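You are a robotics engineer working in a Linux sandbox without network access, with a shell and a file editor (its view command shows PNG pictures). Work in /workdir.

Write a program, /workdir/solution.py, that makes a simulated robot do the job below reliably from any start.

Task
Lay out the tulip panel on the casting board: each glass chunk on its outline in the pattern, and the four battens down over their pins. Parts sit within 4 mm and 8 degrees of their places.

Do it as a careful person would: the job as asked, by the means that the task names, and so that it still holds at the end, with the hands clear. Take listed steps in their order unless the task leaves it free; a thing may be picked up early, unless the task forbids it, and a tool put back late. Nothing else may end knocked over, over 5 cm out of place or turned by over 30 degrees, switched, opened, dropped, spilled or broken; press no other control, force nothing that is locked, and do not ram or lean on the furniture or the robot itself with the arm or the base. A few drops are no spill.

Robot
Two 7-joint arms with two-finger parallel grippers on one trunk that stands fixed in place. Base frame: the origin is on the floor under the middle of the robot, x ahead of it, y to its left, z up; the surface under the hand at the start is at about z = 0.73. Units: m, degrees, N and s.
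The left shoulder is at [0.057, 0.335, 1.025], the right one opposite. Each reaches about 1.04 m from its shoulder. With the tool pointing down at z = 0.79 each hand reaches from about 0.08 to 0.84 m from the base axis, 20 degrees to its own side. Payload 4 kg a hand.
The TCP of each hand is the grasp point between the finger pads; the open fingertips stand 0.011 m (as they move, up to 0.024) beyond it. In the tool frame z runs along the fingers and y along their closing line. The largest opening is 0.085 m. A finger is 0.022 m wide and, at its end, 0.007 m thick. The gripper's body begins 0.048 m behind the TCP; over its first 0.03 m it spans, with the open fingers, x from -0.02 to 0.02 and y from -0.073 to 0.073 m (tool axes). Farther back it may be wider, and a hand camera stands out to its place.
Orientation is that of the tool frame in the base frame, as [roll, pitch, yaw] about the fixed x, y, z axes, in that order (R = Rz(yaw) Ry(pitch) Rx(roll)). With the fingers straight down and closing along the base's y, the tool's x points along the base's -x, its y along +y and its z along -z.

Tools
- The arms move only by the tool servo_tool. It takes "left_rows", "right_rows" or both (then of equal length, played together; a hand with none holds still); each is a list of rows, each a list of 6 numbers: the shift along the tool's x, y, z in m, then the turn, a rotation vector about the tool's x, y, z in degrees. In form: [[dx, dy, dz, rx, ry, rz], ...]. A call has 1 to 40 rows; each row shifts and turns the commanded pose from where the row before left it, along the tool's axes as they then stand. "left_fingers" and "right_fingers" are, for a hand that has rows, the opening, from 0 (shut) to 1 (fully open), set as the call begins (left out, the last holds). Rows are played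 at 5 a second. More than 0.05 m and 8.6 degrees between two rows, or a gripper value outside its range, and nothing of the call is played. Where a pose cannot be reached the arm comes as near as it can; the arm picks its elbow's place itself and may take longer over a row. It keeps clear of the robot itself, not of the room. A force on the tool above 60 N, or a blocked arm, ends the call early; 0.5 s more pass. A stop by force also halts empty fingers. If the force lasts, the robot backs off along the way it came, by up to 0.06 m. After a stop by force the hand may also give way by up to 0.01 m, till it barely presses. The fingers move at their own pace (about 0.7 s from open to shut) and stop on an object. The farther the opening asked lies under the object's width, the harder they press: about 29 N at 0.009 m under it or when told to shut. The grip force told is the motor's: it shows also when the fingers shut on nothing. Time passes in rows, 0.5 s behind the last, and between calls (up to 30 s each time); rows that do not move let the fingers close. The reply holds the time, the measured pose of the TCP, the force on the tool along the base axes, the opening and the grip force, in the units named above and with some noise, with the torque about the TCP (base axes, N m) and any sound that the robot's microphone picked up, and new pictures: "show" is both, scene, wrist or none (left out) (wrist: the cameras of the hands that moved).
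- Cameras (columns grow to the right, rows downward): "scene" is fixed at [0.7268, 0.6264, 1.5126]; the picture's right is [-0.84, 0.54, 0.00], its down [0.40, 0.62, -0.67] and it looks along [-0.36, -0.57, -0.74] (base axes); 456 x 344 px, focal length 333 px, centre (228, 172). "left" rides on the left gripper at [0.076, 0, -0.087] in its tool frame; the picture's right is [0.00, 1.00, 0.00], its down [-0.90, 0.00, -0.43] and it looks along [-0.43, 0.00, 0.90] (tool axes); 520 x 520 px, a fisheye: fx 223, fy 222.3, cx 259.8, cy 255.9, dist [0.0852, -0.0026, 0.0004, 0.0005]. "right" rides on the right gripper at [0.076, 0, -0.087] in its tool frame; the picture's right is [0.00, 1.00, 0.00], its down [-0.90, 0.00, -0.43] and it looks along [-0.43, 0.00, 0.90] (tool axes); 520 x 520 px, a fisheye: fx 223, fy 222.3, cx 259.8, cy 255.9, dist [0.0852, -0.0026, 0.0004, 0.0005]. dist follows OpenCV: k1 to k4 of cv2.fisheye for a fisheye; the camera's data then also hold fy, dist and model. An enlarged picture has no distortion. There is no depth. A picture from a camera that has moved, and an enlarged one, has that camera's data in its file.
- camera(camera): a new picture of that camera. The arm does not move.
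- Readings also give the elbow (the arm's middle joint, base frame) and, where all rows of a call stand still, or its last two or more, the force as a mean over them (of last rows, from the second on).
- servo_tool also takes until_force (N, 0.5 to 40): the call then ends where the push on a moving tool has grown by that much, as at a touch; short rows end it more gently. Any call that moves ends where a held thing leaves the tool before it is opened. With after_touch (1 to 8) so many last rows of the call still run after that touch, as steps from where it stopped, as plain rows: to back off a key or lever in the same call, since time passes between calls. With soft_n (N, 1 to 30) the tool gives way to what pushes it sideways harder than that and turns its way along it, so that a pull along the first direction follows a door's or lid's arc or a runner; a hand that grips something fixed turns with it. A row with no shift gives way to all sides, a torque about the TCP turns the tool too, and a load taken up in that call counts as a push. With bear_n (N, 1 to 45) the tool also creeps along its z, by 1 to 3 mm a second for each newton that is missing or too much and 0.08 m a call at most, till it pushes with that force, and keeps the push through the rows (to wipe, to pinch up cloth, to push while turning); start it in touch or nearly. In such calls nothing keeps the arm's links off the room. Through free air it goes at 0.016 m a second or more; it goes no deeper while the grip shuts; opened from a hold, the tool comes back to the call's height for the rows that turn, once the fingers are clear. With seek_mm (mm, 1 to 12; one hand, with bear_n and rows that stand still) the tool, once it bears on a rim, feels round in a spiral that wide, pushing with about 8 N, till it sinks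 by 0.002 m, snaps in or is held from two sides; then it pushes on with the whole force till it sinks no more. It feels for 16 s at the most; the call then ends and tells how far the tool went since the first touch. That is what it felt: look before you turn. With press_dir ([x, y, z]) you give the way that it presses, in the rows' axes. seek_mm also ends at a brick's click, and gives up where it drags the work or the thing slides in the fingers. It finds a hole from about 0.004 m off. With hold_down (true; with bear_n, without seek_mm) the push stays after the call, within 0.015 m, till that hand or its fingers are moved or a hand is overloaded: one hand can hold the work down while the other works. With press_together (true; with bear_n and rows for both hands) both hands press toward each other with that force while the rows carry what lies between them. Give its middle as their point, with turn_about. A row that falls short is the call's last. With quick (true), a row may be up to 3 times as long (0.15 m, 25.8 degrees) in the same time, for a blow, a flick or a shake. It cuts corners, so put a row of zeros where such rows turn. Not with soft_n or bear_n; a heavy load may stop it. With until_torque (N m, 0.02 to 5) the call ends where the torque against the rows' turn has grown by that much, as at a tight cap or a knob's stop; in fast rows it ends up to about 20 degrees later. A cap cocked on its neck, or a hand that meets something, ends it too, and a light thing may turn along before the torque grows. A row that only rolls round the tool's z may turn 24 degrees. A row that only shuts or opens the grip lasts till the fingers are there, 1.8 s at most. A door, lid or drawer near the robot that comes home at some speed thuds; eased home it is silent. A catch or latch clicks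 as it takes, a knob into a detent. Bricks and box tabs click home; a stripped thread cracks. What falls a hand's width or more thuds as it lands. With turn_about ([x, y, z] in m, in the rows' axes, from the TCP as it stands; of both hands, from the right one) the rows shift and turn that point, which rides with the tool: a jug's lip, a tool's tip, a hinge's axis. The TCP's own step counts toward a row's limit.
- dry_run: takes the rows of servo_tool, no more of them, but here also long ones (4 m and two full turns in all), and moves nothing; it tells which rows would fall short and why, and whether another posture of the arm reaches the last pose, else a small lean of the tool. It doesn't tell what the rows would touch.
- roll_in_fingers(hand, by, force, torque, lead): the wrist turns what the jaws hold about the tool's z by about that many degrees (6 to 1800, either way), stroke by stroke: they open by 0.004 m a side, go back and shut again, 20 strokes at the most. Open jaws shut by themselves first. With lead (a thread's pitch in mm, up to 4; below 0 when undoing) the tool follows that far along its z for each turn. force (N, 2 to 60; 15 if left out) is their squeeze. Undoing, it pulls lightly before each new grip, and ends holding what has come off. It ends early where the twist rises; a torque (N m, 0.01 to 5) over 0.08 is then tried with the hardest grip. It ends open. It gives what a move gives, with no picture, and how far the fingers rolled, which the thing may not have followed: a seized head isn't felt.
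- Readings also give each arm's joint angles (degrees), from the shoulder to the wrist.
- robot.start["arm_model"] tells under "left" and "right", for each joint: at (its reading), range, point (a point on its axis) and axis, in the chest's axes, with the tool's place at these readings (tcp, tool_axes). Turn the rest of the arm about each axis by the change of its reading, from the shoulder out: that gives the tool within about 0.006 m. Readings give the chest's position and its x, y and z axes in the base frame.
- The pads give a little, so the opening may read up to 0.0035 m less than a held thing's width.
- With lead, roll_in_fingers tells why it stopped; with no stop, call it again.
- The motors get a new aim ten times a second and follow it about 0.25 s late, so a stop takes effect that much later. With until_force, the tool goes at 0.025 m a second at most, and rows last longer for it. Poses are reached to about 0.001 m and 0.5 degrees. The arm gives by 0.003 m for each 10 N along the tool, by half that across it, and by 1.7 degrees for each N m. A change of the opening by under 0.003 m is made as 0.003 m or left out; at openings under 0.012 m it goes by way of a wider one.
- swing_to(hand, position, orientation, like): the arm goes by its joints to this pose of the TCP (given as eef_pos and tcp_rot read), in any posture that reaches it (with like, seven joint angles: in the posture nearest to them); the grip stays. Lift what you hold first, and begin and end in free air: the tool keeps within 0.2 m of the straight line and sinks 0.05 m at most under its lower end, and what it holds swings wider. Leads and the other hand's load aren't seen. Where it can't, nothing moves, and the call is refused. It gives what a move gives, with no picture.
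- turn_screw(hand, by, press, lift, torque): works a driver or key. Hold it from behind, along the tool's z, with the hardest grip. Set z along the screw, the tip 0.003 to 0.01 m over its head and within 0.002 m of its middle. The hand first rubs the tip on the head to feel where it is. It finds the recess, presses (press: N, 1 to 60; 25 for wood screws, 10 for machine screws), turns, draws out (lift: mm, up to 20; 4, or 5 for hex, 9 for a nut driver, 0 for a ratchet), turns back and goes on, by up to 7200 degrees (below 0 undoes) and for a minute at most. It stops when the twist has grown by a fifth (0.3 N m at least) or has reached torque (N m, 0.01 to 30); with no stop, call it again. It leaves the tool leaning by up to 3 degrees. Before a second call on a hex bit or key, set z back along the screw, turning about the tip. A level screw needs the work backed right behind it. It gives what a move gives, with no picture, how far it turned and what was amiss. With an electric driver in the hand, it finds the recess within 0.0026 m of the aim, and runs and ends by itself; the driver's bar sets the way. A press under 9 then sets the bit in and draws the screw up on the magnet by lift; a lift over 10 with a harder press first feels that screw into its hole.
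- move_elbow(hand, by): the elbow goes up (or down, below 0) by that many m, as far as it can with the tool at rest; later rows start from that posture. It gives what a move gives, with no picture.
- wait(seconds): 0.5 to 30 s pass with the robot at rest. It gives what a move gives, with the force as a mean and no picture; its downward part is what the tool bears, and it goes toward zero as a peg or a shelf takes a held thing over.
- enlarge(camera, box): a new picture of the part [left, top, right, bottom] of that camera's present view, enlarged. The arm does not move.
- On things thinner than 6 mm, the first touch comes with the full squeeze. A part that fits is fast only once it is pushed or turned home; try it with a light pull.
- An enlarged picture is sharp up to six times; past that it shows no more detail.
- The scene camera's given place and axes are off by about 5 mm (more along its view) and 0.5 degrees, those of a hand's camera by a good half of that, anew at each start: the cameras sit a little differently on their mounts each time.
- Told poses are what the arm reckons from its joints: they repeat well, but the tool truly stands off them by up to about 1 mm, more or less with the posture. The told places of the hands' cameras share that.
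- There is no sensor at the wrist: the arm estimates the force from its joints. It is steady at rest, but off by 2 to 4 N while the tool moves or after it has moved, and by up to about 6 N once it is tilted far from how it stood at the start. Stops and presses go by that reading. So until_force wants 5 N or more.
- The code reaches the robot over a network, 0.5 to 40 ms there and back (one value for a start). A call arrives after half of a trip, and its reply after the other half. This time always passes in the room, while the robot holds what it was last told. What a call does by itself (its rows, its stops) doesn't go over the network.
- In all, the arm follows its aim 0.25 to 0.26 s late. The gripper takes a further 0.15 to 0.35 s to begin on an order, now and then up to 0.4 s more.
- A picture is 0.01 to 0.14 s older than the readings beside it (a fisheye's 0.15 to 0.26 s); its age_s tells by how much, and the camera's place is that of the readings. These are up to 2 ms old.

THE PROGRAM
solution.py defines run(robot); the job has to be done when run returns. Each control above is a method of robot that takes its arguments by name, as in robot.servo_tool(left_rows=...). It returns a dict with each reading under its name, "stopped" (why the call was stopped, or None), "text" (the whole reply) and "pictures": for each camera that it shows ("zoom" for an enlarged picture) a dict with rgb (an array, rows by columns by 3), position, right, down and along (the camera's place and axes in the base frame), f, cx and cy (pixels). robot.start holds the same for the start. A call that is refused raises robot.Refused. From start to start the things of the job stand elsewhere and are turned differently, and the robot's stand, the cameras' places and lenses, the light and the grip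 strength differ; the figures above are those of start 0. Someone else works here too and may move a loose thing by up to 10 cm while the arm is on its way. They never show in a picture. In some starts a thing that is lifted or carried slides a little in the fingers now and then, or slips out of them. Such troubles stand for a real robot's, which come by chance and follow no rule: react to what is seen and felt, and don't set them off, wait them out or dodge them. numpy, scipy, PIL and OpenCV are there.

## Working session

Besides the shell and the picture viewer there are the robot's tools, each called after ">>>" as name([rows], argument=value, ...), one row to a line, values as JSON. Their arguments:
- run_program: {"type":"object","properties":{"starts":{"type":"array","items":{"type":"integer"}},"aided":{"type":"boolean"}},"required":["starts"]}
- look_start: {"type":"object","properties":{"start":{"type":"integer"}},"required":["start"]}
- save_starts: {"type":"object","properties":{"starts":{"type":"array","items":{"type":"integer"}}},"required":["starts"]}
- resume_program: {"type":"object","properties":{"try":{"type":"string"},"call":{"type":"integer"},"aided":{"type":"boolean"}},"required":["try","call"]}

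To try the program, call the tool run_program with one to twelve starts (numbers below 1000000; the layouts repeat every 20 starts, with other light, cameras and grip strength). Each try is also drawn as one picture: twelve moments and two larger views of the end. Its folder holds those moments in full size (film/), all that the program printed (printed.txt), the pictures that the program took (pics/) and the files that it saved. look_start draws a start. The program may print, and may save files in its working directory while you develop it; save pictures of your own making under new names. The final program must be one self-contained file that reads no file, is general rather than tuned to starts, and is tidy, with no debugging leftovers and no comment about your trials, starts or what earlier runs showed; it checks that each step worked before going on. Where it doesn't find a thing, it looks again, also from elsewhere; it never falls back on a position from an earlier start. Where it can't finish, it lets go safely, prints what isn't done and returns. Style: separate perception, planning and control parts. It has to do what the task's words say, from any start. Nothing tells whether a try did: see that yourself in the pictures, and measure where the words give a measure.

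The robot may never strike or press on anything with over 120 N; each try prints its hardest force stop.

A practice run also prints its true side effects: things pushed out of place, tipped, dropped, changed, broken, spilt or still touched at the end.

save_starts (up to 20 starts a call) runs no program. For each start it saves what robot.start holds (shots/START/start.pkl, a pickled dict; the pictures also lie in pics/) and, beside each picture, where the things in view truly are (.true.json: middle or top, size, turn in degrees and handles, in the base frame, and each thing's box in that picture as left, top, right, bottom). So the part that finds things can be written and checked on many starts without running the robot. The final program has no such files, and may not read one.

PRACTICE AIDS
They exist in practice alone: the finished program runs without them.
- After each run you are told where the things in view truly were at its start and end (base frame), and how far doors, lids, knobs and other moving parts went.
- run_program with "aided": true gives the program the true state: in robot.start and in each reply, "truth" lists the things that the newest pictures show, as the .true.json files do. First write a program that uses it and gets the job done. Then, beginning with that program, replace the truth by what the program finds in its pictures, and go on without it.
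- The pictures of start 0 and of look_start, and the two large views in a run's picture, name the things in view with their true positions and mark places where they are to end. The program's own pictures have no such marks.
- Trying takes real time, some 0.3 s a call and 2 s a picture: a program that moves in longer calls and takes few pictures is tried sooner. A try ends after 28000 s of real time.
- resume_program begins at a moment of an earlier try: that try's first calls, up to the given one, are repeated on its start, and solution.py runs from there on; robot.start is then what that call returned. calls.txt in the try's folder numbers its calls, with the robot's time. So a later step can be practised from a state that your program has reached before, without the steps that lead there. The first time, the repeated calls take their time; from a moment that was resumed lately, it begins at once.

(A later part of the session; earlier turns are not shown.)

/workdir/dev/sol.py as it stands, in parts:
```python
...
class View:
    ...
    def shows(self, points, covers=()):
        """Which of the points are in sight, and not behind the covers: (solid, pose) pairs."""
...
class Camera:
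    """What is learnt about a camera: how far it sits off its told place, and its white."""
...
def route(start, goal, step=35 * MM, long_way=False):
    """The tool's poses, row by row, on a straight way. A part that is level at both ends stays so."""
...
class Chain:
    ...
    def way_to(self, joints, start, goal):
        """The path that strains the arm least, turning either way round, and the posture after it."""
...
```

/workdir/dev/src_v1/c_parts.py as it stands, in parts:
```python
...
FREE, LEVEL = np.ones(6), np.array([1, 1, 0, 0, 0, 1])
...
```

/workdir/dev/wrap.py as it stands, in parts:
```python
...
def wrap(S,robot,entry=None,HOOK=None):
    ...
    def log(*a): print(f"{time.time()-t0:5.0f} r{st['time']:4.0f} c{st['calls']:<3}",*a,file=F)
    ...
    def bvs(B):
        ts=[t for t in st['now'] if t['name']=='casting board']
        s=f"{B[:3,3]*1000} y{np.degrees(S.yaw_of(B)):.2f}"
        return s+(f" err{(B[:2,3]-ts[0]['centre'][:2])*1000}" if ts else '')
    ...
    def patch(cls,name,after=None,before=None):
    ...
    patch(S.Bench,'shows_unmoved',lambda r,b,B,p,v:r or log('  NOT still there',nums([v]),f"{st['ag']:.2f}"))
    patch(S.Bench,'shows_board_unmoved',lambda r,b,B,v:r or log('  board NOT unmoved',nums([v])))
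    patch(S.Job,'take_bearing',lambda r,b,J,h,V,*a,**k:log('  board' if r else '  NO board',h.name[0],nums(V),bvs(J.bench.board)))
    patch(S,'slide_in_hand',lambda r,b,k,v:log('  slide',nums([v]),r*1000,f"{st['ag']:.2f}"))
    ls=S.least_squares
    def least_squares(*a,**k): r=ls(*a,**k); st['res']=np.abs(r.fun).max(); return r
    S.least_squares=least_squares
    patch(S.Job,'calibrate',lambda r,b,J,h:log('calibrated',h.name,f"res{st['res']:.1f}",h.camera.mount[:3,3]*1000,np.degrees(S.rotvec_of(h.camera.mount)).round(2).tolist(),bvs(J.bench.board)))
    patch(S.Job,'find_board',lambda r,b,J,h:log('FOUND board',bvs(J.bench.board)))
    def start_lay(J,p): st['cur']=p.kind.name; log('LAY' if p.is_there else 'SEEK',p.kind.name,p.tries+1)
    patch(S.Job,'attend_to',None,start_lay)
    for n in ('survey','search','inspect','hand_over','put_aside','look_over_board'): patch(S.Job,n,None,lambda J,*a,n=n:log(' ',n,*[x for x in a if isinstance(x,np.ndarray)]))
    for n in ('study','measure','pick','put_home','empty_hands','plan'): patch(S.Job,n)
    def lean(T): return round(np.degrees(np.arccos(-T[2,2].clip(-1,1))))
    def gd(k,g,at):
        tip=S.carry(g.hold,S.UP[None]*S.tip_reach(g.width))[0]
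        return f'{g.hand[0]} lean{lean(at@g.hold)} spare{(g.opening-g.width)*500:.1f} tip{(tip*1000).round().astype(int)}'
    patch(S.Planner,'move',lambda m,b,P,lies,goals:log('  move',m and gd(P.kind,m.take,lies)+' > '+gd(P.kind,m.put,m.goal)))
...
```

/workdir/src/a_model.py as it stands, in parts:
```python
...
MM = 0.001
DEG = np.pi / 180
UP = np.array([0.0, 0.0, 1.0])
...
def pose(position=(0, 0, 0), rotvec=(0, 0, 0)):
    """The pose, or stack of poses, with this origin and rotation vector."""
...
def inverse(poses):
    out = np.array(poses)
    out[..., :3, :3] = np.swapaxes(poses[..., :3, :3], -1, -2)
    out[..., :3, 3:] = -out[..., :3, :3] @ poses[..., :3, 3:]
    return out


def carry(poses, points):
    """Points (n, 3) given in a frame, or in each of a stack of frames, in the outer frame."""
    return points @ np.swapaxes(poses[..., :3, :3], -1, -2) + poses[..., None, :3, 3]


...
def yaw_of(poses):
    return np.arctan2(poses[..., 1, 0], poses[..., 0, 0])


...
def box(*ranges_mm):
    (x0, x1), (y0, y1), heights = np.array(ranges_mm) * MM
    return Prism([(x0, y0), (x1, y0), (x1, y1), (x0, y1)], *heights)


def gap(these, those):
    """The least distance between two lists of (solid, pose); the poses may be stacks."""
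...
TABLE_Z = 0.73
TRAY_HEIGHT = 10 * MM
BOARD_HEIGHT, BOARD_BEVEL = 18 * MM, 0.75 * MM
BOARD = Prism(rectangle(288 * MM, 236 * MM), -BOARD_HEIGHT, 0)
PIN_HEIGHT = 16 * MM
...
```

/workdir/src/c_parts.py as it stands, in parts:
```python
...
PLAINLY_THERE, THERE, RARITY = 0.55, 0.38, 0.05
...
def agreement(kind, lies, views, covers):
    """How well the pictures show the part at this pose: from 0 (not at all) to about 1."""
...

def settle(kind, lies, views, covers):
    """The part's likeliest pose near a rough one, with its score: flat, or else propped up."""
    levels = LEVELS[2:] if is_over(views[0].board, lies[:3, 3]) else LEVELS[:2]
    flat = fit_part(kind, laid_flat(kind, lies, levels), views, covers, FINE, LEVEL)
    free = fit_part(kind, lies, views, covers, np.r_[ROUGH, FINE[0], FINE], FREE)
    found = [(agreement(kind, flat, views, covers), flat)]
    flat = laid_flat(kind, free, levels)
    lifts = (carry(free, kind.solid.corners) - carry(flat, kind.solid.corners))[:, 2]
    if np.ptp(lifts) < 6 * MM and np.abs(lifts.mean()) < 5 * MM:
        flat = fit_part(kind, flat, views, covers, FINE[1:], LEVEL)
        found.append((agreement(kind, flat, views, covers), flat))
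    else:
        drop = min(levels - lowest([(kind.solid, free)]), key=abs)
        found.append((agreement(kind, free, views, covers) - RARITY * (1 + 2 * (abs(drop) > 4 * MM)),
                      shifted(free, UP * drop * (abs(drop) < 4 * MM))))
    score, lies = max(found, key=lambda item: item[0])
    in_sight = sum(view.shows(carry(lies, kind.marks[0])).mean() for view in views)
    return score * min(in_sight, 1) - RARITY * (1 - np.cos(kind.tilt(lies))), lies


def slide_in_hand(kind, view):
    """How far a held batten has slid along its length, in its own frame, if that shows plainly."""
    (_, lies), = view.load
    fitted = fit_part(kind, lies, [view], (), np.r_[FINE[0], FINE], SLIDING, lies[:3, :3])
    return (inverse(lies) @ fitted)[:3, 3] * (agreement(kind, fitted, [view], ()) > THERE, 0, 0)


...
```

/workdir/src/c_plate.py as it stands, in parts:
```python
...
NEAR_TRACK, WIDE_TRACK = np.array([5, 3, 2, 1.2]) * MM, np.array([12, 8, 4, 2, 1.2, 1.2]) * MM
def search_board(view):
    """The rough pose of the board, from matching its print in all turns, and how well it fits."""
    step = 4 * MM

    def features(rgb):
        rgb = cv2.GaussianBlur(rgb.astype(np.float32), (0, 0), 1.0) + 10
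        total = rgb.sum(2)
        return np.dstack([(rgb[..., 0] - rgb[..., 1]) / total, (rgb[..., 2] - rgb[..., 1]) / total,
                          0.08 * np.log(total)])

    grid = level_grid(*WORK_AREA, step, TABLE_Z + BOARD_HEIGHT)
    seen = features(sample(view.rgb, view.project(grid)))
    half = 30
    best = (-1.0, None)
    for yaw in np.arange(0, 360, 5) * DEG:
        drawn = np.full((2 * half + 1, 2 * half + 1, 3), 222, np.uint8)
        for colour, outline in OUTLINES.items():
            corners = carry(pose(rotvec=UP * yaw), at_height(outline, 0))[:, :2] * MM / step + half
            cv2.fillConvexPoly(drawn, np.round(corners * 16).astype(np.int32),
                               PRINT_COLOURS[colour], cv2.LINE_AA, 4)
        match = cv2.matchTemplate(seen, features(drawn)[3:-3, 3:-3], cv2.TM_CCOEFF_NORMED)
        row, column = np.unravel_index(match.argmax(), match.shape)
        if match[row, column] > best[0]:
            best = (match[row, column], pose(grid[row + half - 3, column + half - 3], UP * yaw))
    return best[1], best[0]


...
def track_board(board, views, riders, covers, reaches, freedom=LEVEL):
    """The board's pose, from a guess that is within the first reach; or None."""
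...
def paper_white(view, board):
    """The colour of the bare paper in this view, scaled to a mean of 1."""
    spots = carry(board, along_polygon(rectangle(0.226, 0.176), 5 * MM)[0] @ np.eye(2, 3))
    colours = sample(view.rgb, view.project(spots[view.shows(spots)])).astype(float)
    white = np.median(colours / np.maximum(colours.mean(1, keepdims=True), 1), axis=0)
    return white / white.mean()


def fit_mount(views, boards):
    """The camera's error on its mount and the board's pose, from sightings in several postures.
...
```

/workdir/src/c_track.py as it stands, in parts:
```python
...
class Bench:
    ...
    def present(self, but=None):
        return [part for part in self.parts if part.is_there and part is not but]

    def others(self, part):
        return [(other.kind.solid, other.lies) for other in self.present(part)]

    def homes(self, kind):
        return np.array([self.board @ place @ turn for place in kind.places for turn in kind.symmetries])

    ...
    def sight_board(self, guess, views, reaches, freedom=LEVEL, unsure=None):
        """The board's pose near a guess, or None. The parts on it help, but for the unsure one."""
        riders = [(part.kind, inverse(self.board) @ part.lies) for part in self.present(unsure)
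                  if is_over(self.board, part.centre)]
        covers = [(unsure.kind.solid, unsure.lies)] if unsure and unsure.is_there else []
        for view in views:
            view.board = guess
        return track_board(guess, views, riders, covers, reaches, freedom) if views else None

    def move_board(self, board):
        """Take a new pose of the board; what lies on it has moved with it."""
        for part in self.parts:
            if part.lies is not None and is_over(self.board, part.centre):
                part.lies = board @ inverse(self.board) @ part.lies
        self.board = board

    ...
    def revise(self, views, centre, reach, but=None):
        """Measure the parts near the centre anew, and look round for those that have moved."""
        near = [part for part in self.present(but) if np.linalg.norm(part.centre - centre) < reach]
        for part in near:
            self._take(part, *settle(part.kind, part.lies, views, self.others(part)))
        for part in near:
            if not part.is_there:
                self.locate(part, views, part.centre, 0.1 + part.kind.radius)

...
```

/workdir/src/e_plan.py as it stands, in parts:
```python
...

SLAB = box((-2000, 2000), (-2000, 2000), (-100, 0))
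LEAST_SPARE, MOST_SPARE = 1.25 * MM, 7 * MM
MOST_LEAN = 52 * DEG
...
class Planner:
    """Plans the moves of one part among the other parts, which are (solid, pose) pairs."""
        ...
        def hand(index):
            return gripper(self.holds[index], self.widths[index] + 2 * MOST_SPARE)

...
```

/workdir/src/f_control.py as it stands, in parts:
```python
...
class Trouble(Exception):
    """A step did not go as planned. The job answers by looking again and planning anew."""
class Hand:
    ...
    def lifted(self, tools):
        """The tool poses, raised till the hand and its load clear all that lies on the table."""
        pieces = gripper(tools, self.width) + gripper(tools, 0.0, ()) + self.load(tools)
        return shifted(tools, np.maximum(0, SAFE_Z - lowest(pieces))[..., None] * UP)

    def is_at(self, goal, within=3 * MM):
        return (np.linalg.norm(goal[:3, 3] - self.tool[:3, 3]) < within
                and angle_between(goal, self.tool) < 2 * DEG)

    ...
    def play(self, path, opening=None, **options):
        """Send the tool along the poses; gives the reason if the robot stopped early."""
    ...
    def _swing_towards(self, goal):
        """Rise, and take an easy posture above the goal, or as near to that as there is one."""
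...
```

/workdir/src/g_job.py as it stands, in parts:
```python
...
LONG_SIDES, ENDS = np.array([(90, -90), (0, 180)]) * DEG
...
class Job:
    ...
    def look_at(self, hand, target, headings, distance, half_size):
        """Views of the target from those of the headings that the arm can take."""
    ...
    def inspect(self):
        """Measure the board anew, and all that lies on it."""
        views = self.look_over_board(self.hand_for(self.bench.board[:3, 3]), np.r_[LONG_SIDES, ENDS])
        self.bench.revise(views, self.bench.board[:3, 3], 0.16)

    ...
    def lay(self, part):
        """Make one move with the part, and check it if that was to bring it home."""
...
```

```bash
cd /workdir; cat src/f_control.py src/g_job.py
```

```text
# ======================================================================================
# Control
# ======================================================================================

SAFE_Z = TABLE_Z + 60 * MM
SWING_Z = TABLE_Z + 0.22
TOUCH_FORCE, SEATING_FORCE = 8, 14


class Trouble(Exception):
    """A step did not go as planned. The job answers by looking again and planning anew."""


class Hand:
    """One arm with its gripper and its camera."""

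    def __init__(self, robot, name):
        self.robot, self.name = robot, name
        start = robot.start
        chest = frame(start["chest position"], *start["chest axes"][:2])
        self.chain = Chain(start["arm_model"][name], chest)
        self.camera = Camera()
        self.side = 1 if name == "left" else -1
        self.part = self.grip = None  # What the hand holds, and how.
        self._read(start)

    def _read(self, reply):
        turn = Rotation.from_euler("xyz", reply[f"{self.name}_tcp_rot"], degrees=True)
        self.tool = pose(reply[f"{self.name}_eef_pos"], turn.as_rotvec())
        self.joints = np.radians(reply[f"{self.name}_joint angles"])
        self.width = reply[f"{self.name}_grip_width"]
        if self.part is not None and self.width < self.grip.width - 5 * MM:
            part, self.part = self.part, None
            part.lies = laid_flat(part.kind, self.held_pose, LEVELS[1:2])
            raise Trouble(f"the {part.kind.name} slipped out of the fingers")

    def _call(self, control, **arguments):
        try:
            reply = control(**arguments)
        except self.robot.Refused as refusal:
            raise Trouble(f"a move of the {self.name} arm was refused: {refusal}") from None
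        self._read(reply)
        return reply["stopped"]

    @property
    def heading(self):
        return heading_and_lean(self.tool)[0]

    @property
    def held_pose(self):
        return self.tool @ inverse(self.grip.hold)

    def load(self, tools):
        """What the hand holds, as a list of (solid, pose), with the tool at these poses."""
        return [] if self.part is None else [(self.part.kind.solid, tools @ inverse(self.grip.hold))]

    def lifted(self, tools):
        """The tool poses, raised till the hand and its load clear all that lies on the table."""
        pieces = gripper(tools, self.width) + gripper(tools, 0.0, ()) + self.load(tools)
        return shifted(tools, np.maximum(0, SAFE_Z - lowest(pieces))[..., None] * UP)

    def is_at(self, goal, within=3 * MM):
        return (np.linalg.norm(goal[:3, 3] - self.tool[:3, 3]) < within
                and angle_between(goal, self.tool) < 2 * DEG)

    # ---- Through free air

    def play(self, path, opening=None, **options):
        """Send the tool along the poses; gives the reason if the robot stopped early."""
        steps = inverse(np.array([self.tool, *path[:-1]])) @ path
        rows = np.hstack([steps[:, :3, 3], rotvec_of(steps) / DEG]).round(6).tolist()
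        if opening is not None:
            options[f"{self.name}_fingers"] = float(np.clip(opening / FULL_OPENING, 0, 1))
        for first in range(0, len(rows), 40):
            options[f"{self.name}_rows"] = rows[first:first + 40]
            if stopped := self._call(self.robot.servo_tool, **options):
                return stopped
        return None

    def open_to(self, opening):
        self.play([self.tool], opening)

    def rise(self):
        top = self.lifted(self.tool)
        if not self.is_at(top):
            self.play(route(self.tool, top, 15 * MM))

    def back_off(self, distance):
        self.play(route(self.tool, backed(self.tool, distance), 15 * MM))

    def travel(self, goal, opening=None):
        """Rise clear of the work and go to the goal, or to the lowest safe place above it."""
        self.rise()
        goal = self.lifted(goal)
        path, _ = self.chain.way_to(self.joints, self.tool, goal)
        if path is not None:
            stopped = self.play([*self.lifted(path), goal], opening)
            if self.is_at(goal):
                return
            if stopped and "force" in stopped:
                raise Trouble(f"the {self.name} hand was stopped: {stopped}")
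        self._swing_towards(goal)
        stopped = self.play([*self.lifted(route(self.tool, goal)), goal], opening)
        if not self.is_at(goal):
            raise Trouble(f"the {self.name} hand did not get there: {stopped}")

    def _swing_towards(self, goal):
        """Rise, and take an easy posture above the goal, or as near to that as there is one."""
        height = SWING_Z + (0 if self.part is None else self.part.kind.radius / 2)
        start, above = (shifted(tool, UP * max(0, height - tool[2, 3])) for tool in (self.tool, goal))
        for share in 0, 0.3, 0.6, 1:
            end = shifted(above, share * (self.chain.easy_tool - above)[:3, 3] * (1, 1, 0))
            posture = self.chain.posture_for(goal, end)
            if posture is not None:
                self.play(route(self.tool, start))
                turn = Rotation.from_matrix(end[:3, :3]).as_euler("xyz", degrees=True)
                self._call(self.robot.swing_to, hand=self.name, position=end[:3, 3].tolist(),
                           orientation=turn.tolist(), like=np.degrees(posture).tolist())
                return
        raise Trouble(f"the {self.name} hand can't get there")

    def rest(self):
        """Withdraw to the arm's own side, clear of the work and of the other arm."""
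        place = np.array([0.38, 0.52 * self.side, TABLE_Z + 0.3])
        if np.linalg.norm(self.tool[:3, 3] - place) > 30 * MM:
            heading = self.heading if abs(self.heading) > 60 * DEG else np.pi
            self.travel(pose(place, UP * heading) @ POINTING_DOWN)

    # ---- By feel

    def take(self, part, grip, lies):
        """From straight behind it, feel the way to the grip on the part, and shut the fingers."""
        tool = lies @ grip.hold
        distance = np.linalg.norm(tool[:3, 3] - self.tool[:3, 3])
        path = route_by(self.tool, (backed(tool, 0.7 * distance), 10 * MM), (tool, 4 * MM), (tool, MM))
        self.play(path, until_force=TOUCH_FORCE)
        if self.is_at(tool, 2 * MM):
            self.open_to(0)
            if -4 * MM < self.width - grip.width < 2 * MM:
                missed = (inverse(tool) @ self.tool)[:3, 3] * (1, 0, 1)
                self.part, self.grip = part, replace(grip, hold=grip.hold @ pose(missed))
                part.is_there = False
                return
            self.open_to(grip.opening)
        self.back_off(distance)
        raise Trouble(f"the {self.name} hand did not get hold of the {part.kind.name}")

    def height_above(self, goal):
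        return self.held_pose[2, 3] - goal[2, 3]

    def lower(self, goal, aside=np.zeros(3), force=TOUCH_FORCE):
        """Feel down till the load bears. Till just above the pins it keeps `aside` of its goal."""
        tool = goal @ self.grip.hold
        above, below = (shifted(tool, UP * height) for height in (PIN_HEIGHT + 4 * MM, -4 * MM))
        path = route_by(self.tool, (self.lifted(shifted(tool, aside)), 10 * MM),
                        (shifted(above, aside), 5 * MM), (above, 2 * MM), (above, MM), (below, 1.6 * MM))
        self.play(path, until_force=force)

    def seek(self):
        """Feel round, while bearing down, till the load sinks over its pins."""
        self.play([self.tool], bear_n=SEATING_FORCE, seek_mm=5, press_dir=(-self.tool[2, :3]).tolist())

    def let_go(self, opening):
        part, self.part = self.part, None
        self.open_to(opening)
        return part

    # ---- The camera

    def look(self, half_size=None):
        """A new picture: the middle of the camera's view enlarged, or all of it."""
        if half_size is None:
            picture = self.robot.camera(camera=self.name)["pictures"][self.name]
        else:
            part = [260 - half_size, 256 - half_size, 260 + half_size, 256 + half_size]
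            picture = self.robot.enlarge(camera=self.name, box=part)["pictures"]["zoom"]
        # Moves go by the tool's told pose, so the camera's place is reckoned from that as well.
        picture = {**picture, "position": (self.tool @ CAMERA_ON_TOOL)[:3, 3]}
        return View(picture, self.camera, gripper(self.tool, self.width, [PALM]), self.load(self.tool))


# ======================================================================================
# The job
# ======================================================================================

GOOD, FAIR, ALLOWED = (2.5 * MM, 4.5 * DEG), (3.3 * MM, 6.5 * DEG), (4 * MM, 8 * DEG)
MOST_TRIES = 8
SURVEY_REACH = 0.24
LONG_SIDES, ENDS = np.array([(90, -90), (0, 180)]) * DEG


@contextmanager
def reported():
    """Tell of a trouble and carry on."""
    try:
        yield
    except Trouble as trouble:
        print(f"Trouble: {trouble}.")


class Job:
    """Lays out the panel: looks, plans one move, makes it, and checks it."""

    def __init__(self, robot):
        self.robot = robot
        self.hands = {name: Hand(robot, name) for name in HANDS}
        self.chains = {name: hand.chain for name, hand in self.hands.items()}
        self.bench = Bench()
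        self.bearer = None  # The hand whose camera took the last bearing on the board.

    def use(self, name):
        """The named hand, with the other one out of its way."""
        for other in self.hands.values():
            if other.name != name:
                other.rest()
        return self.hands[name]

    def hand_for(self, point):
        """The hand on the point's side; near the middle, the one that is already at work there."""
        return self.use(min(self.hands.values(), key=lambda hand: (
            -hand.side * point[1] + 0.8 * min(np.linalg.norm(hand.tool[:3, 3] - point), 0.6))).name)

    # ---- Looking

    def look(self, hand, half_size=None):
        view = hand.look(half_size)
        view.board = self.bench.board
        return view

    def look_at(self, hand, target, headings, distance, half_size):
        """Views of the target from those of the headings that the arm can take."""
        views, headings = [], list(headings)
        while headings:
            heading = min(headings, key=lambda h: abs(wrapped(h - hand.heading)))
            headings.remove(heading)
            tool = viewpoint(hand.chain, target, heading, distance)
            if tool is not None:
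                with reported():
                    hand.travel(tool, FULL_OPENING if hand.part is None else None)
                    views.append(self.look(hand, half_size))
        return views

    def calibrate(self, hand):
        """Learn how the hand's camera sits and what it takes for white, from views of the board."""
        bench = self.bench
        for _ in range(3):
            sightings = []
            for heading in np.array([45, 135, -135, -45]) * DEG * hand.side:
                aside = 40 * MM * np.array([np.cos(2 * heading + 1), np.sin(3 * heading), 0])
                for view in self.look_at(hand, bench.board[:3, 3] + aside, [heading], 0.24, 165):
                    board = bench.sight_board(bench.board, [view], WIDE_TRACK, FREE)
                    sightings += [] if board is None else [(view, board)]
            if len(sightings) >= 3 and (fit := fit_mount(*zip(*sightings))):
                hand.camera.mount, bench.board = fit
                hand.camera.white = np.median([paper_white(view, bench.board) for view, _ in sightings], 0)
                return
            self.find_board(hand)
        raise Trouble("the casting board was not seen well")

    def find_board(self, hand):
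        """Look for the board from above, in more and more places, till its print is made out."""
        bench = self.bench
        for x, y, heading in (*bench.board[:2, 3], 180), (0.45, -0.1, 90), (0.45, 0.1, -90):
            for view in self.look_at(hand, np.array([x, y, TABLE_Z]), [heading * DEG], 0.34, 190):
                for guess in search_board(view)[0], bench.board:
                    if (board := bench.sight_board(guess, [view], WIDE_TRACK)) is not None:
                        bench.move_board(board)
                        return
        raise Trouble("the casting board was not found")

    def take_bearing(self, hand, views, unsure=None):
        """Bring the board's pose up to date from these views; whether they showed it."""
        board = self.bench.sight_board(self.bench.board, views, NEAR_TRACK, unsure=unsure)
        if board is not None and len(views) > 1:
            self.bench.move_board(board)
            self.bearer = hand
            for view in views:
                view.board = board
        return board is not None

    def look_over_board(self, hand, sides=LONG_SIDES):
        """Views of the whole board from these sides, with a new bearing taken from them."""
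        for _ in range(2):
            board = self.bench.board
            views = self.look_at(hand, board[:3, 3], yaw_of(board) + sides, 0.26, 140)
            if self.take_bearing(hand, views):
                return views
            self.find_board(hand)
        raise Trouble("the casting board was not seen well")

    def inspect(self):
        """Measure the board anew, and all that lies on it."""
        views = self.look_over_board(self.hand_for(self.bench.board[:3, 3]), np.r_[LONG_SIDES, ENDS])
        self.bench.revise(views, self.bench.board[:3, 3], 0.16)

    def survey(self, centre):
        """Look over a stretch of the table from three sides, also for the parts that are missing."""
        centre = np.r_[centre[:2], LEVELS[1]]
        hand = self.hand_for(centre)
        views = self.look_at(hand, centre, np.array([60, 180, -60]) * DEG, 0.31, 140)
        if is_over(self.bench.board, centre) and not self.take_bearing(hand, views):
            self.inspect()
        if len(views) > 1:
            self.bench.revise(views, centre, 0.7 * SURVEY_REACH)
            for part in self.bench.parts:
                if not part.is_there:
                    self.bench.locate(part, views, centre, SURVEY_REACH)

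    def search(self, part):
        """Survey where the part was last seen, then farther and farther off, till it is found."""
        near = self.bench.board[:3, 3] if part.lies is None else part.centre
        spots = level_grid((0.32, -0.48), (0.7, 0.5), 0.24, LEVELS[1]).reshape(-1, 3)
        for centre in [near, *sorted(spots, key=lambda spot: np.linalg.norm(spot - near))]:
            self.survey(centre)
            if part.is_there:
                return
        part.tries = MOST_TRIES
        raise Trouble(f"the {part.kind.name} was not found")

    def measure(self, part):
        """Look closely at where the part should be, and at its neighbours; whether it is there.

        Views from both long sides do for a part that plainly lies flat; else the ends are viewed, too.
        """
        kind, centre = part.kind, part.centre
        is_on_board = is_over(self.bench.board, centre)
        lengthwise = part.lies[:3, :3] @ kind.lengthwise
        distance = (0.19 if is_on_board else 0.16) + 0.55 * kind.radius
        half_size = 140 if is_on_board or kind.is_batten else 115
        hand, views = self.hand_for(centre), []
        for sides in LONG_SIDES, ENDS:
            headings = np.arctan2(lengthwise[1], lengthwise[0]) + sides
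            views += self.look_at(hand, centre, headings, distance, half_size)
            if len(views) > 1:
                if is_on_board and not self.take_bearing(hand, views, unsure=part):
                    self.look_over_board(hand)
                score = self.bench.locate(part, views, centre, 0.06 + kind.radius)
                if part.is_there and np.linalg.norm(part.centre - centre) > 30 * MM:
                    return False
                if score > PLAINLY_THERE and kind.tilt(part.lies) < DEG:
                    break
        if len(views) > 1:
            self.bench.revise(views, centre, 0.09, but=part)
        return len(views) > 1 and part.is_there

    def study(self, part):
        """Measure the part closely, wherever it may have got to."""
        for _ in range(4):
            if part.lies is not None and self.measure(part):
                return
            if not part.is_there:
                self.search(part)
        raise Trouble(f"the {part.kind.name} could not be measured")

    # ---- Moving parts

    def planner(self, part):
        return Planner(part.kind, self.bench.others(part), self.bench.board, self.chains)

    def pick(self, part, grip):
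        """Hover over the part, see that it is still there, and take it."""
        lies = part.lies
        hand = self.use(grip.hand)
        hand.travel(backed(lies @ grip.hold, HOVER), grip.opening)
        if not self.bench.shows_unmoved(part, self.look(hand, None if part.kind.is_batten else 130)):
            self.study(part)
            if not part.kind.is_near(part.lies, lies, 2 * MM, 3 * DEG):
                raise Trouble(f"the {part.kind.name} is no longer where it was")
            self.use(grip.hand).travel(backed(lies @ grip.hold, HOVER), grip.opening)
        hand.take(part, grip, lies)

    def hand_over(self, move):
        """Pass the part from one hand to the other, which takes it by two other faces."""
        giver, taker = self.hands[move.take.hand], self.hands[move.put.hand]
        giver.travel(move.meeting @ giver.grip.hold)
        opening = move.put.width + 2 * MOST_SPARE
        taker.travel(backed(giver.held_pose @ move.put.hold, STAND_OFF), opening)
        taker.take(giver.part, replace(move.put, opening=opening), giver.held_pose)
        giver.let_go(move.take.width + 2 * MOST_SPARE)
        giver.back_off(STAND_OFF)
        giver.rest()

    def set_down(self, hand, opening):
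        """Let go; the part is then taken to lie where the hand had it."""
        hand.part.lies, hand.part.is_there = hand.held_pose, True
        hand.let_go(opening)

    def hover_over_board(self, hand, place):
        """Bring the load over a place on the board, and see that neither of them has shifted."""
        hand.travel(self.bench.board @ place @ hand.grip.hold)
        view, kind = self.look(hand), hand.part.kind
        if kind.is_batten:
            hand.grip = replace(hand.grip, hold=pose(-slide_in_hand(kind, view)) @ hand.grip.hold)
        if not self.bench.shows_board_unmoved(view):
            self.look_over_board(hand)
            if hand.part is None:
                raise Trouble(f"the {kind.name} was lost on the way")
            hand.travel(self.bench.board @ place @ hand.grip.hold)

    def put_home(self, hand, place, opening):
        """Lower the load onto its place on the board; a batten has to go right down over its pins."""
        kind = hand.part.kind
        self.hover_over_board(hand, place)
        goal = self.bench.board @ place
        if kind.is_batten:
            outward = unit((goal - self.bench.board)[:3, 3] * (1, 1, 0))
            hand.lower(goal, 2.5 * MM * outward, SEATING_FORCE)
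            if hand.height_above(goal) > PIN_HEIGHT / 2:
                hand.seek()
        else:
            hand.lower(goal)
        if hand.height_above(goal) > PIN_HEIGHT / 2:
            raise Trouble(f"the {kind.name} would not go down in its place")
        self.set_down(hand, opening)

    def put_aside(self, hand, move):
        hand.travel(move.goal @ hand.grip.hold)
        hand.lower(move.goal)
        self.set_down(hand, move.put.opening)

    def empty_hands(self):
        """Put down whatever a hand still holds: at a free spot, or else where it came from."""
        for name, hand in self.hands.items():
            if hand.part is not None:
                self.use(name).rise()
                planner = self.planner(hand.part)
                goals = planner.parking(self.bench.level_spots, hand.tool[:3, 3], hand.part.kind.rests[:1])
                self.put_aside(hand, planner.putting_down(hand.grip, goals)
                               or Move(hand.grip, hand.grip, hand.part.lies))

    def plan(self, part):
        """A move of the part to its place, or else to where that is easier; and whether it gets there."""
        planner, kind = self.planner(part), part.kind
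        homes = planner.free(self.bench.homes(kind), -2 * MM)
        if move := planner.move(part.lies, homes):
            return move, True
        if len(homes) or is_over(self.bench.board, part.centre):
            on_sides = [rest for rest in kind.rests if abs(rest[2, 2]) < 0.5]
            for rests in kind.rests[:1], on_sides * (kind.tilt(part.lies) > 120 * DEG):
                if move := planner.move(part.lies, planner.parking(self.bench.level_spots, MEETING_PLACE, rests)):
                    return move, False
        part.passed_over += 1
        raise Trouble(f"no way was found to move the {kind.name}")

    def lay(self, part):
        """Make one move with the part, and check it if that was to bring it home."""
        self.study(part)
        if self.is_done(part):
            return
        move, goes_home = self.plan(part)
        place, hand = inverse(self.bench.board) @ move.goal, self.hands[move.put.hand]
        if part.kind.is_batten and goes_home and self.bearer is not hand:
            self.look_over_board(self.use(hand.name))
        self.pick(part, move.take)
        if move.meeting is not None:
            self.hand_over(move)
        if goes_home:
            self.put_home(hand, place, move.put.opening)
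            self.study(part)
        else:
            self.put_aside(hand, move)

    # ---- The whole

    def prepare(self):
        self.bench.board = search_board(View(self.robot.start["pictures"]["scene"], Camera()))[0]
        for name in HANDS[::-1]:
            self.calibrate(self.use(name))
            self.survey(self.bench.board[:3, 3] + (0, 0.3 * self.hands[name].side, 0))

    def is_done(self, part):
        return self.bench.is_home(part, *(GOOD if part.tries < 3 else FAIR))

    def next_part(self, kinds):
        """A missing part comes first, since it may lie in the way; then the kinds in their order."""
        due = [part for part in self.bench.parts if part.tries < MOST_TRIES
               and (not part.is_there or part.kind in kinds and not self.is_done(part))]
        return min(due, default=None, key=lambda part: (
            part.is_there and (1 + part.kind.is_batten), part.passed_over,
            kinds.index(part.kind) if part.is_there else 0))

    def attend_to(self, part):
        """Lay the part, or find it if it is missing. After a trouble, look round where it happened."""
        part.tries += 1
        try:
            self.empty_hands()
            (self.lay if part.is_there else self.study)(part)
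        except Trouble as trouble:
            print(f"Trouble: {trouble}.")
            spot = min((hand.tool[:3, 3] for hand in self.hands.values()), key=lambda at: at[2])
            with reported():
                self.empty_hands()
                self.survey(spot)

    def lay_all(self, kinds):
        """Work till an inspection of the board finds nothing more to do."""
        while self.next_part(kinds) is not None:
            while (part := self.next_part(kinds)) is not None:
                self.attend_to(part)
            with reported():
                self.empty_hands()
                self.inspect()

    def withdraw(self):
        with reported():
            self.empty_hands()
        for hand in self.hands.values():
            with reported():
                hand.rest()


def run(robot):
    job = Job(robot)
    with reported():
        job.prepare()
        job.lay_all(CHUNKS)
        job.lay_all(CHUNKS + BATTENS)
    job.withdraw()
    left = [part.kind.name for part in job.bench.parts if not job.bench.is_home(part, *ALLOWED)]
    print(f"Not done: {', '.join(left)}." if left else "The panel is laid out.")
```

```bash
cd /workdir; python - <<'E'
import re
def sub(f,a,b):
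    s=open(f).read(); assert s.count(a)==1,(f,a,s.count(a)); open(f,'w').write(s.replace(a,b))
# 1. board finding
g='src/g_job.py'
s=open(g).read()
i=s.index('    def calibrate(self, hand):'); j=s.index('    def inspect(self):')
s=s[:i]+'''    def board_guesses(self, hand):
        """Where the board may be: where it was, then where its print is made out from high up."""
        yield self.bench.board
        for x, y, heading in (*self.bench.board[:2, 3], 180), (0.45, -0.1, 90), (0.45, 0.1, -90):
            for view in self.look_at(hand, np.array([x, y, TABLE_Z]), [heading * DEG], 0.34, 190):
                yield search_board(view)

    def calibrate(self, hand):
        """Learn how the hand's camera sits and what it takes for white, from views of the board."""
        bench = self.bench
        for guess in self.board_guesses(hand):
            sightings = []
            for heading in np.array([45, 135, -135, -45]) * DEG * hand.side:
                aside = 40 * MM * np.array([np.cos(2 * heading + 1), np.sin(3 * heading), 0])
                for view in self.look_at(hand, guess[:3, 3] + aside, [heading], 0.24, 165):
                    board = bench.sight_board(guess, [view], WIDE_TRACK, FREE)
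                    if board is None:
                        board = bench.sight_board(search_board(view), [view], WIDE_TRACK, FREE)
                    if board is not None:
                        sightings.append((view, board))
            if len(sightings) >= 3 and (fit := fit_mount(*zip(*sightings))):
                hand.camera.mount, bench.board = fit
                whites = [paper_white(view, bench.board) for view, _ in sightings]
                hand.camera.white = np.median(whites, axis=0)
                return
        raise Trouble("the casting board was not found")

    def take_bearing(self, hand, views, guess, reaches=NEAR_TRACK, unsure=None):
        """Bring the board's pose up to date from these views; whether they showed it."""
        board = self.bench.sight_board(guess, views, reaches, unsure=unsure) if len(views) > 1 else None
        if board is not None:
            self.bench.move_board(board)
            self.bearer = hand
        for view in views:
            view.board = self.bench.board
        return board is not None

    def look_over_board(self, hand, sides=LONG_SIDES):
        """Views of the whole board from these sides, with a new bearing taken from them."""
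        for guess in self.board_guesses(hand):
            views = self.look_at(hand, guess[:3, 3], yaw_of(guess) + sides, 0.26, 140)
            if any(self.take_bearing(hand, views, guess, reaches) for reaches in (NEAR_TRACK, WIDE_TRACK)):
                return views
        raise Trouble("the casting board was not found")

'''+s[j:]
open(g,'w').write(s)
sub(g,'not self.take_bearing(hand, views):','not self.take_bearing(hand, views, self.bench.board):')
sub(g,'not self.take_bearing(hand, views, unsure=part):','not self.take_bearing(hand, views, self.bench.board, unsure=part):')
sub(g,'Camera()))[0]','Camera()))')
sub(g,'Planner(part.kind, self.bench.others(part),','Planner(part.kind, self.bench.obstacles(part),')
p='src/c_plate.py'
sub(p,'"""The rough pose of the board, from matching its print in all turns, and how well it fits."""','"""The rough pose of the board, from matching its print in all turns."""')
sub(p,'return best[1], best[0]','return best[1]')
t='src/c_track.py'
sub(t,'return track_board(guess, views, riders, covers, reaches, freedom) if views else None','return track_board(guess, views, riders, covers, reaches, freedom)')
sub(t,'''    def homes(self, kind):''','''    def obstacles(self, part):
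        """The other parts; one that was lost from sight may still be where it last lay."""
        return [(other.kind.solid, other.lies) for other in self.parts
                if other is not part and other.lies is not None]

    def homes(self, kind):''')
sub(t,'''        near = [part for part in self.present(but) if np.linalg.norm(part.centre - centre) < reach]
''','''        near = [part for part in self.present(but) if np.linalg.norm(part.centre - centre) < reach
                and in_sight(part.kind, part.lies, views) > 1.5]
''')
c='src/c_parts.py'
sub(c,'''def settle(kind, lies, views, covers):''','''def in_sight(kind, lies, views):
    """How many of the views take in the part; one that shows a share of it counts by that share."""
    return sum(view.shows(carry(lies, kind.marks[0])).mean() for view in views)


def settle(kind, lies, views, covers):''')
sub(c,'''    else:
        drop = min(levels''','''    elif gap([(kind.solid, free)], [(BOARD, views[0].board), (SLAB, pose(UP * TABLE_Z))]) > -4 * MM:
        drop = min(levels''')
sub(c,'''    in_sight = sum(view.shows(carry(lies, kind.marks[0])).mean() for view in views)
    return score * min(in_sight, 1) - RARITY''','''    return score * min(in_sight(kind, lies, views), 1) - RARITY''')
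sub(c,'''    return (inverse(lies) @ fitted)[:3, 3] * (agreement(kind, fitted, [view], ()) > THERE, 0, 0)
''','''    slide = (inverse(lies) @ fitted)[0, 3]
    is_plain = agreement(kind, fitted, [view], ()) > THERE and abs(slide) > 1.5 * MM
    return np.array([slide * is_plain, 0, 0])
''')
sub('src/e_plan.py','SLAB = box((-2000, 2000), (-2000, 2000), (-100, 0))\n','')
sub('src/a_model.py','TRAY_HEIGHT = 10 * MM\n','TRAY_HEIGHT = 10 * MM\nSLAB = box((-2000, 2000), (-2000, 2000), (-100, 0))\n')
f='src/f_control.py'
s=open(f).read()
i=s.index('        path, _ = self.chain.way_to(self.joints, self.tool, goal)'); j=s.index('    def _swing_towards')
s=s[:i]+'''        for is_last_try in False, False, True:
            path, _ = self.chain.way_to(self.joints, self.tool, goal)
            if path is None or is_last_try:
                self._swing_towards(goal)
                path = route(self.tool, goal)
            stopped = self.play([*self.lifted(path), goal], opening)
            if self.is_at(goal):
                return
            if stopped and "force" in stopped:
                break
        raise Trouble(f"the {self.name} hand did not get there: {stopped}")

'''+s[j:]
open(f,'w').write(s)
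sub('dev/wrap.py',"    patch(S.Job,'find_board',lambda r,b,J,h:log('FOUND board',bvs(J.bench.board)))\n","    patch(S,'search_board',lambda r,b,v:log('FOUND board',nums([v]),bvs(r)) if hasattr(v,'number') else log('scene',bvs(r)))\n")
E
dev/mk.sh; cat dev/lib.py; cat dev/ev.py; grep -n "elif gap" -B10 -A8 src/c_parts.py
```

```text
import glob,types,pickle,json,sys,time
import numpy as np, cv2
np.set_printoptions(precision=2,suppress=True,linewidth=170)
def source(): return ''.join(open(f).read() for f in sorted(glob.glob('/workdir/src/*.py')))
open('/workdir/dev/sol.py','w').write(source())
sys.path.insert(0,'/workdir/dev')
import sol as S
from scipy.spatial.transform import Rotation as Rot
def tool_of(r,h): return S.pose(r[h+'_eef_pos'],Rot.from_euler('xyz',r[h+'_tcp_rot'],degrees=True).as_rotvec())
def mkview(r,h,cam,key=None,rr=None):
    rr=rr or r
    return S.View(r['pictures'][key or h],cam,S.gripper(tool_of(rr,h),rr[h+'_grip_width'],[S.PALM]))
def truth(s):
    T={}
    for cam in ['scene','left','right']:
        for t in json.load(open(f'/workdir/shots/{s%20}/pics/000_{cam}.true.json'))['things']: T[(t['name'],tuple(t['centre']))]=t
    return list(T.values())
def grid(ims,cols):
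    ims=list(ims)
    while len(ims)%cols: ims.append(np.zeros_like(ims[0]))
    return np.vstack([np.hstack(ims[i:i+cols]) for i in range(0,len(ims),cols)])
def save(name,im): cv2.imwrite('/workdir/view/'+name+'.png',np.ascontiguousarray(im[...,::-1]))
KIND={k.colour+' glass chunk':k for k in S.CHUNKS}; KIND.update({k.name:k for k in S.BATTENS})
def true_pose(t):
    k=KIND[t['name']]; o=k.solid.outline; mid=(o.min(0)+o.max(0))/2
    return S.pose(t['centre'],[0,0,np.radians(t['yaw'])])@S.pose([-mid[0],-mid[1],0])
def true_board(T):
    t=[t for t in T if t['name']=='casting board'][0]
    return S.pose([*t['centre'][:2],0.748],[0,0,np.radians(t['yaw'])])
def load(run):
    L=pickle.load(open(run+'/views.pkl','rb'))
    for t,h,v in L: v.cache={}; v.hand=S.gripper(v.tool,v.opening,[S.PALM])
    return L,truth(int(run.split('start')[-1]))
SURV=sorted(glob.glob('/workdir/runs/00[89]_start*'))
def draw(im,v,solid,P,col=(255,255,255),k=1):
    for a,b,_,_ in solid.edges:
        p=v.project(S.carry(P,np.linspace(solid.corners[a],solid.corners[b],6)))
        cv2.polylines(im,[np.round((p+0.5)*k*16-8).astype(np.int32)],False,col,1,cv2.LINE_AA,4)
def loadcal(run):
    L,T=load(run); C=pickle.load(open('/workdir/dev/cal.pkl','rb'))
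    for t,h,v in L: v.camera.mount,v.camera.white,v.board=C[run,h]
    return L,T,{h:C[run,h][2] for h in S.HANDS}
PAL={'red':(255,0,0),'orange':(255,140,0),'brown':(120,60,0),'yellow':(255,255,0),'green':(0,220,0),'teal':(0,220,220),'blue':(0,60,255),'purple':(160,0,255),'pink':(255,140,200),'cream':(255,255,255),'wood':(200,170,110)}
def matim(v):
    M=S.material_maps(v); return (sum(M[k][...,None]*np.array(c) for k,c in PAL.items()).clip(0,255)*(0.3+0.7*v.clear[...,None])).astype(np.uint8)
BYNAME={k.name:k for k in S.CHUNKS+S.BATTENS}
def rec(run,n):
    """view n of a logged run, with its record"""
    import os
    d=pickle.load(open((run if '/' in run else glob.glob('/workdir/runs/'+run+'*')[0])+f'/views/{n:03}.pkl','rb'))
    v=S.View.__new__(S.View); v.__dict__.update(d['view']); v.rgb=cv2.imdecode(v.rgb,-1); v.camera=S.Camera(**v.camera); v.cache={}
    v.hand=S.gripper(d['tool'],d['width'],[S.PALM]); v.d=d
    v.covers=[(BYNAME[n].solid,P) for n,P in d['parts'] if P is not None]
    v.load=[(BYNAME[d['load'][0]].solid,d['tool']@S.inverse(d['load'][1]))] if d['load'] else []
    return v
def others(v,name): return [(BYNAME[n].solid,P) for n,P in v.d['parts'] if P is not None and n!=name]
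def part_of(v,name): return [P for n,P in v.d['parts'] if n==name][0]
def crop(v,k,P,half=0.05,size=340,extra=(),mat=False,marks=True):
    c=v.project(P[None,:3,3])[0]; r=half/v.pixel_size(P[:3,3]); s=size/(2*r)
    M=np.array([[s,0,size/2-0.5-s*c[0]],[0,s,size/2-0.5-s*c[1]]])
    im=cv2.warpAffine(matim(v) if mat else np.clip((v.rgb/255.)**0.8*255*1.1,0,255).astype(np.uint8),M,(size,size),flags=cv2.INTER_CUBIC)
    f=lambda X:tuple(np.round((M@np.r_[v.project(X[None])[0],1])*16).astype(int))
    if marks:
        for X in S.carry(P,k.solid.corners): cv2.circle(im,f(X),24,(255,255,255),-1,cv2.LINE_AA,4)
        spots,across,sure,off,plain=S.part_edges(k,(),P,v,0.003)
        if len(spots):
            for X,a,o,p,su in zip(spots,across,off,plain,sure):
                if su*p>0.1: cv2.line(im,f(X),f(X+a*o),(0,255,255),1,cv2.LINE_AA,4); cv2.circle(im,f(X),14,(0,0,0),-1,cv2.LINE_AA,4)
    return im
"""true offsets from home, from the text that run_program printed (stdin) or the last truth of an aided run"""
from lib import *
import re
def report(T):
    B=true_board(T); out=[]
    for t in T:
        if t['name'] in KIND:
            k=KIND[t['name']]; P=true_pose(t); d,a=min(k.apart(P,B@p) for p in k.places)
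            out.append((d*1000,np.degrees(a),t['name'].split()[0],t['centre'][2]))
    bad=[o for o in out if o[0]>2.2 or o[1]>3.5 or not .7585<o[3]<.7605]
    return f'{len(out)} parts, worst {max(o[0] for o in out):.1f} mm {max(o[1] for o in out):.0f} deg '+' '.join(f'{n}:{d:.1f}/{a:.0f}/z{z}' for d,a,n,z in bad)
if __name__=='__main__':
    for r in sys.argv[1:]:
      for run in sorted(glob.glob('/workdir/runs/'+r+'*')):
        N=len(glob.glob(run+'/views/*')); T={}
        for n in (N-1,N):
            for t in rec(run,n).d['truth']: T[t['name'],tuple(t['centre'])]=t
        print(run[14:],report(list(T.values())))
166-    """The part's likeliest pose near a rough one, with its score: flat, or else propped up."""
167-    levels = LEVELS[2:] if is_over(views[0].board, lies[:3, 3]) else LEVELS[:2]
168-    flat = fit_part(kind, laid_flat(kind, lies, levels), views, covers, FINE, LEVEL)
169-    free = fit_part(kind, lies, views, covers, np.r_[ROUGH, FINE[0], FINE], FREE)
170-    found = [(agreement(kind, flat, views, covers), flat)]
171-    flat = laid_flat(kind, free, levels)
172-    lifts = (carry(free, kind.solid.corners) - carry(flat, kind.solid.corners))[:, 2]
173-    if np.ptp(lifts) < 6 * MM and np.abs(lifts.mean()) < 5 * MM:
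174-        flat = fit_part(kind, flat, views, covers, FINE[1:], LEVEL)
175-        found.append((agreement(kind, flat, views, covers), flat))
176:    elif gap([(kind.solid, free)], [(BOARD, views[0].board), (SLAB, pose(UP * TABLE_Z))]) > -4 * MM:
177-        drop = min(levels - lowest([(kind.solid, free)]), key=abs)
178-        found.append((agreement(kind, free, views, covers) - RARITY * (1 + 2 * (abs(drop) > 4 * MM)),
179-                      shifted(free, UP * drop * (abs(drop) < 4 * MM))))
180-    score, lies = max(found, key=lambda item: item[0])
181-    return score * min(in_sight(kind, lies, views), 1) - RARITY * (1 - np.cos(kind.tilt(lies))), lies
182-
183-
184-def slide_in_hand(kind, view):
```

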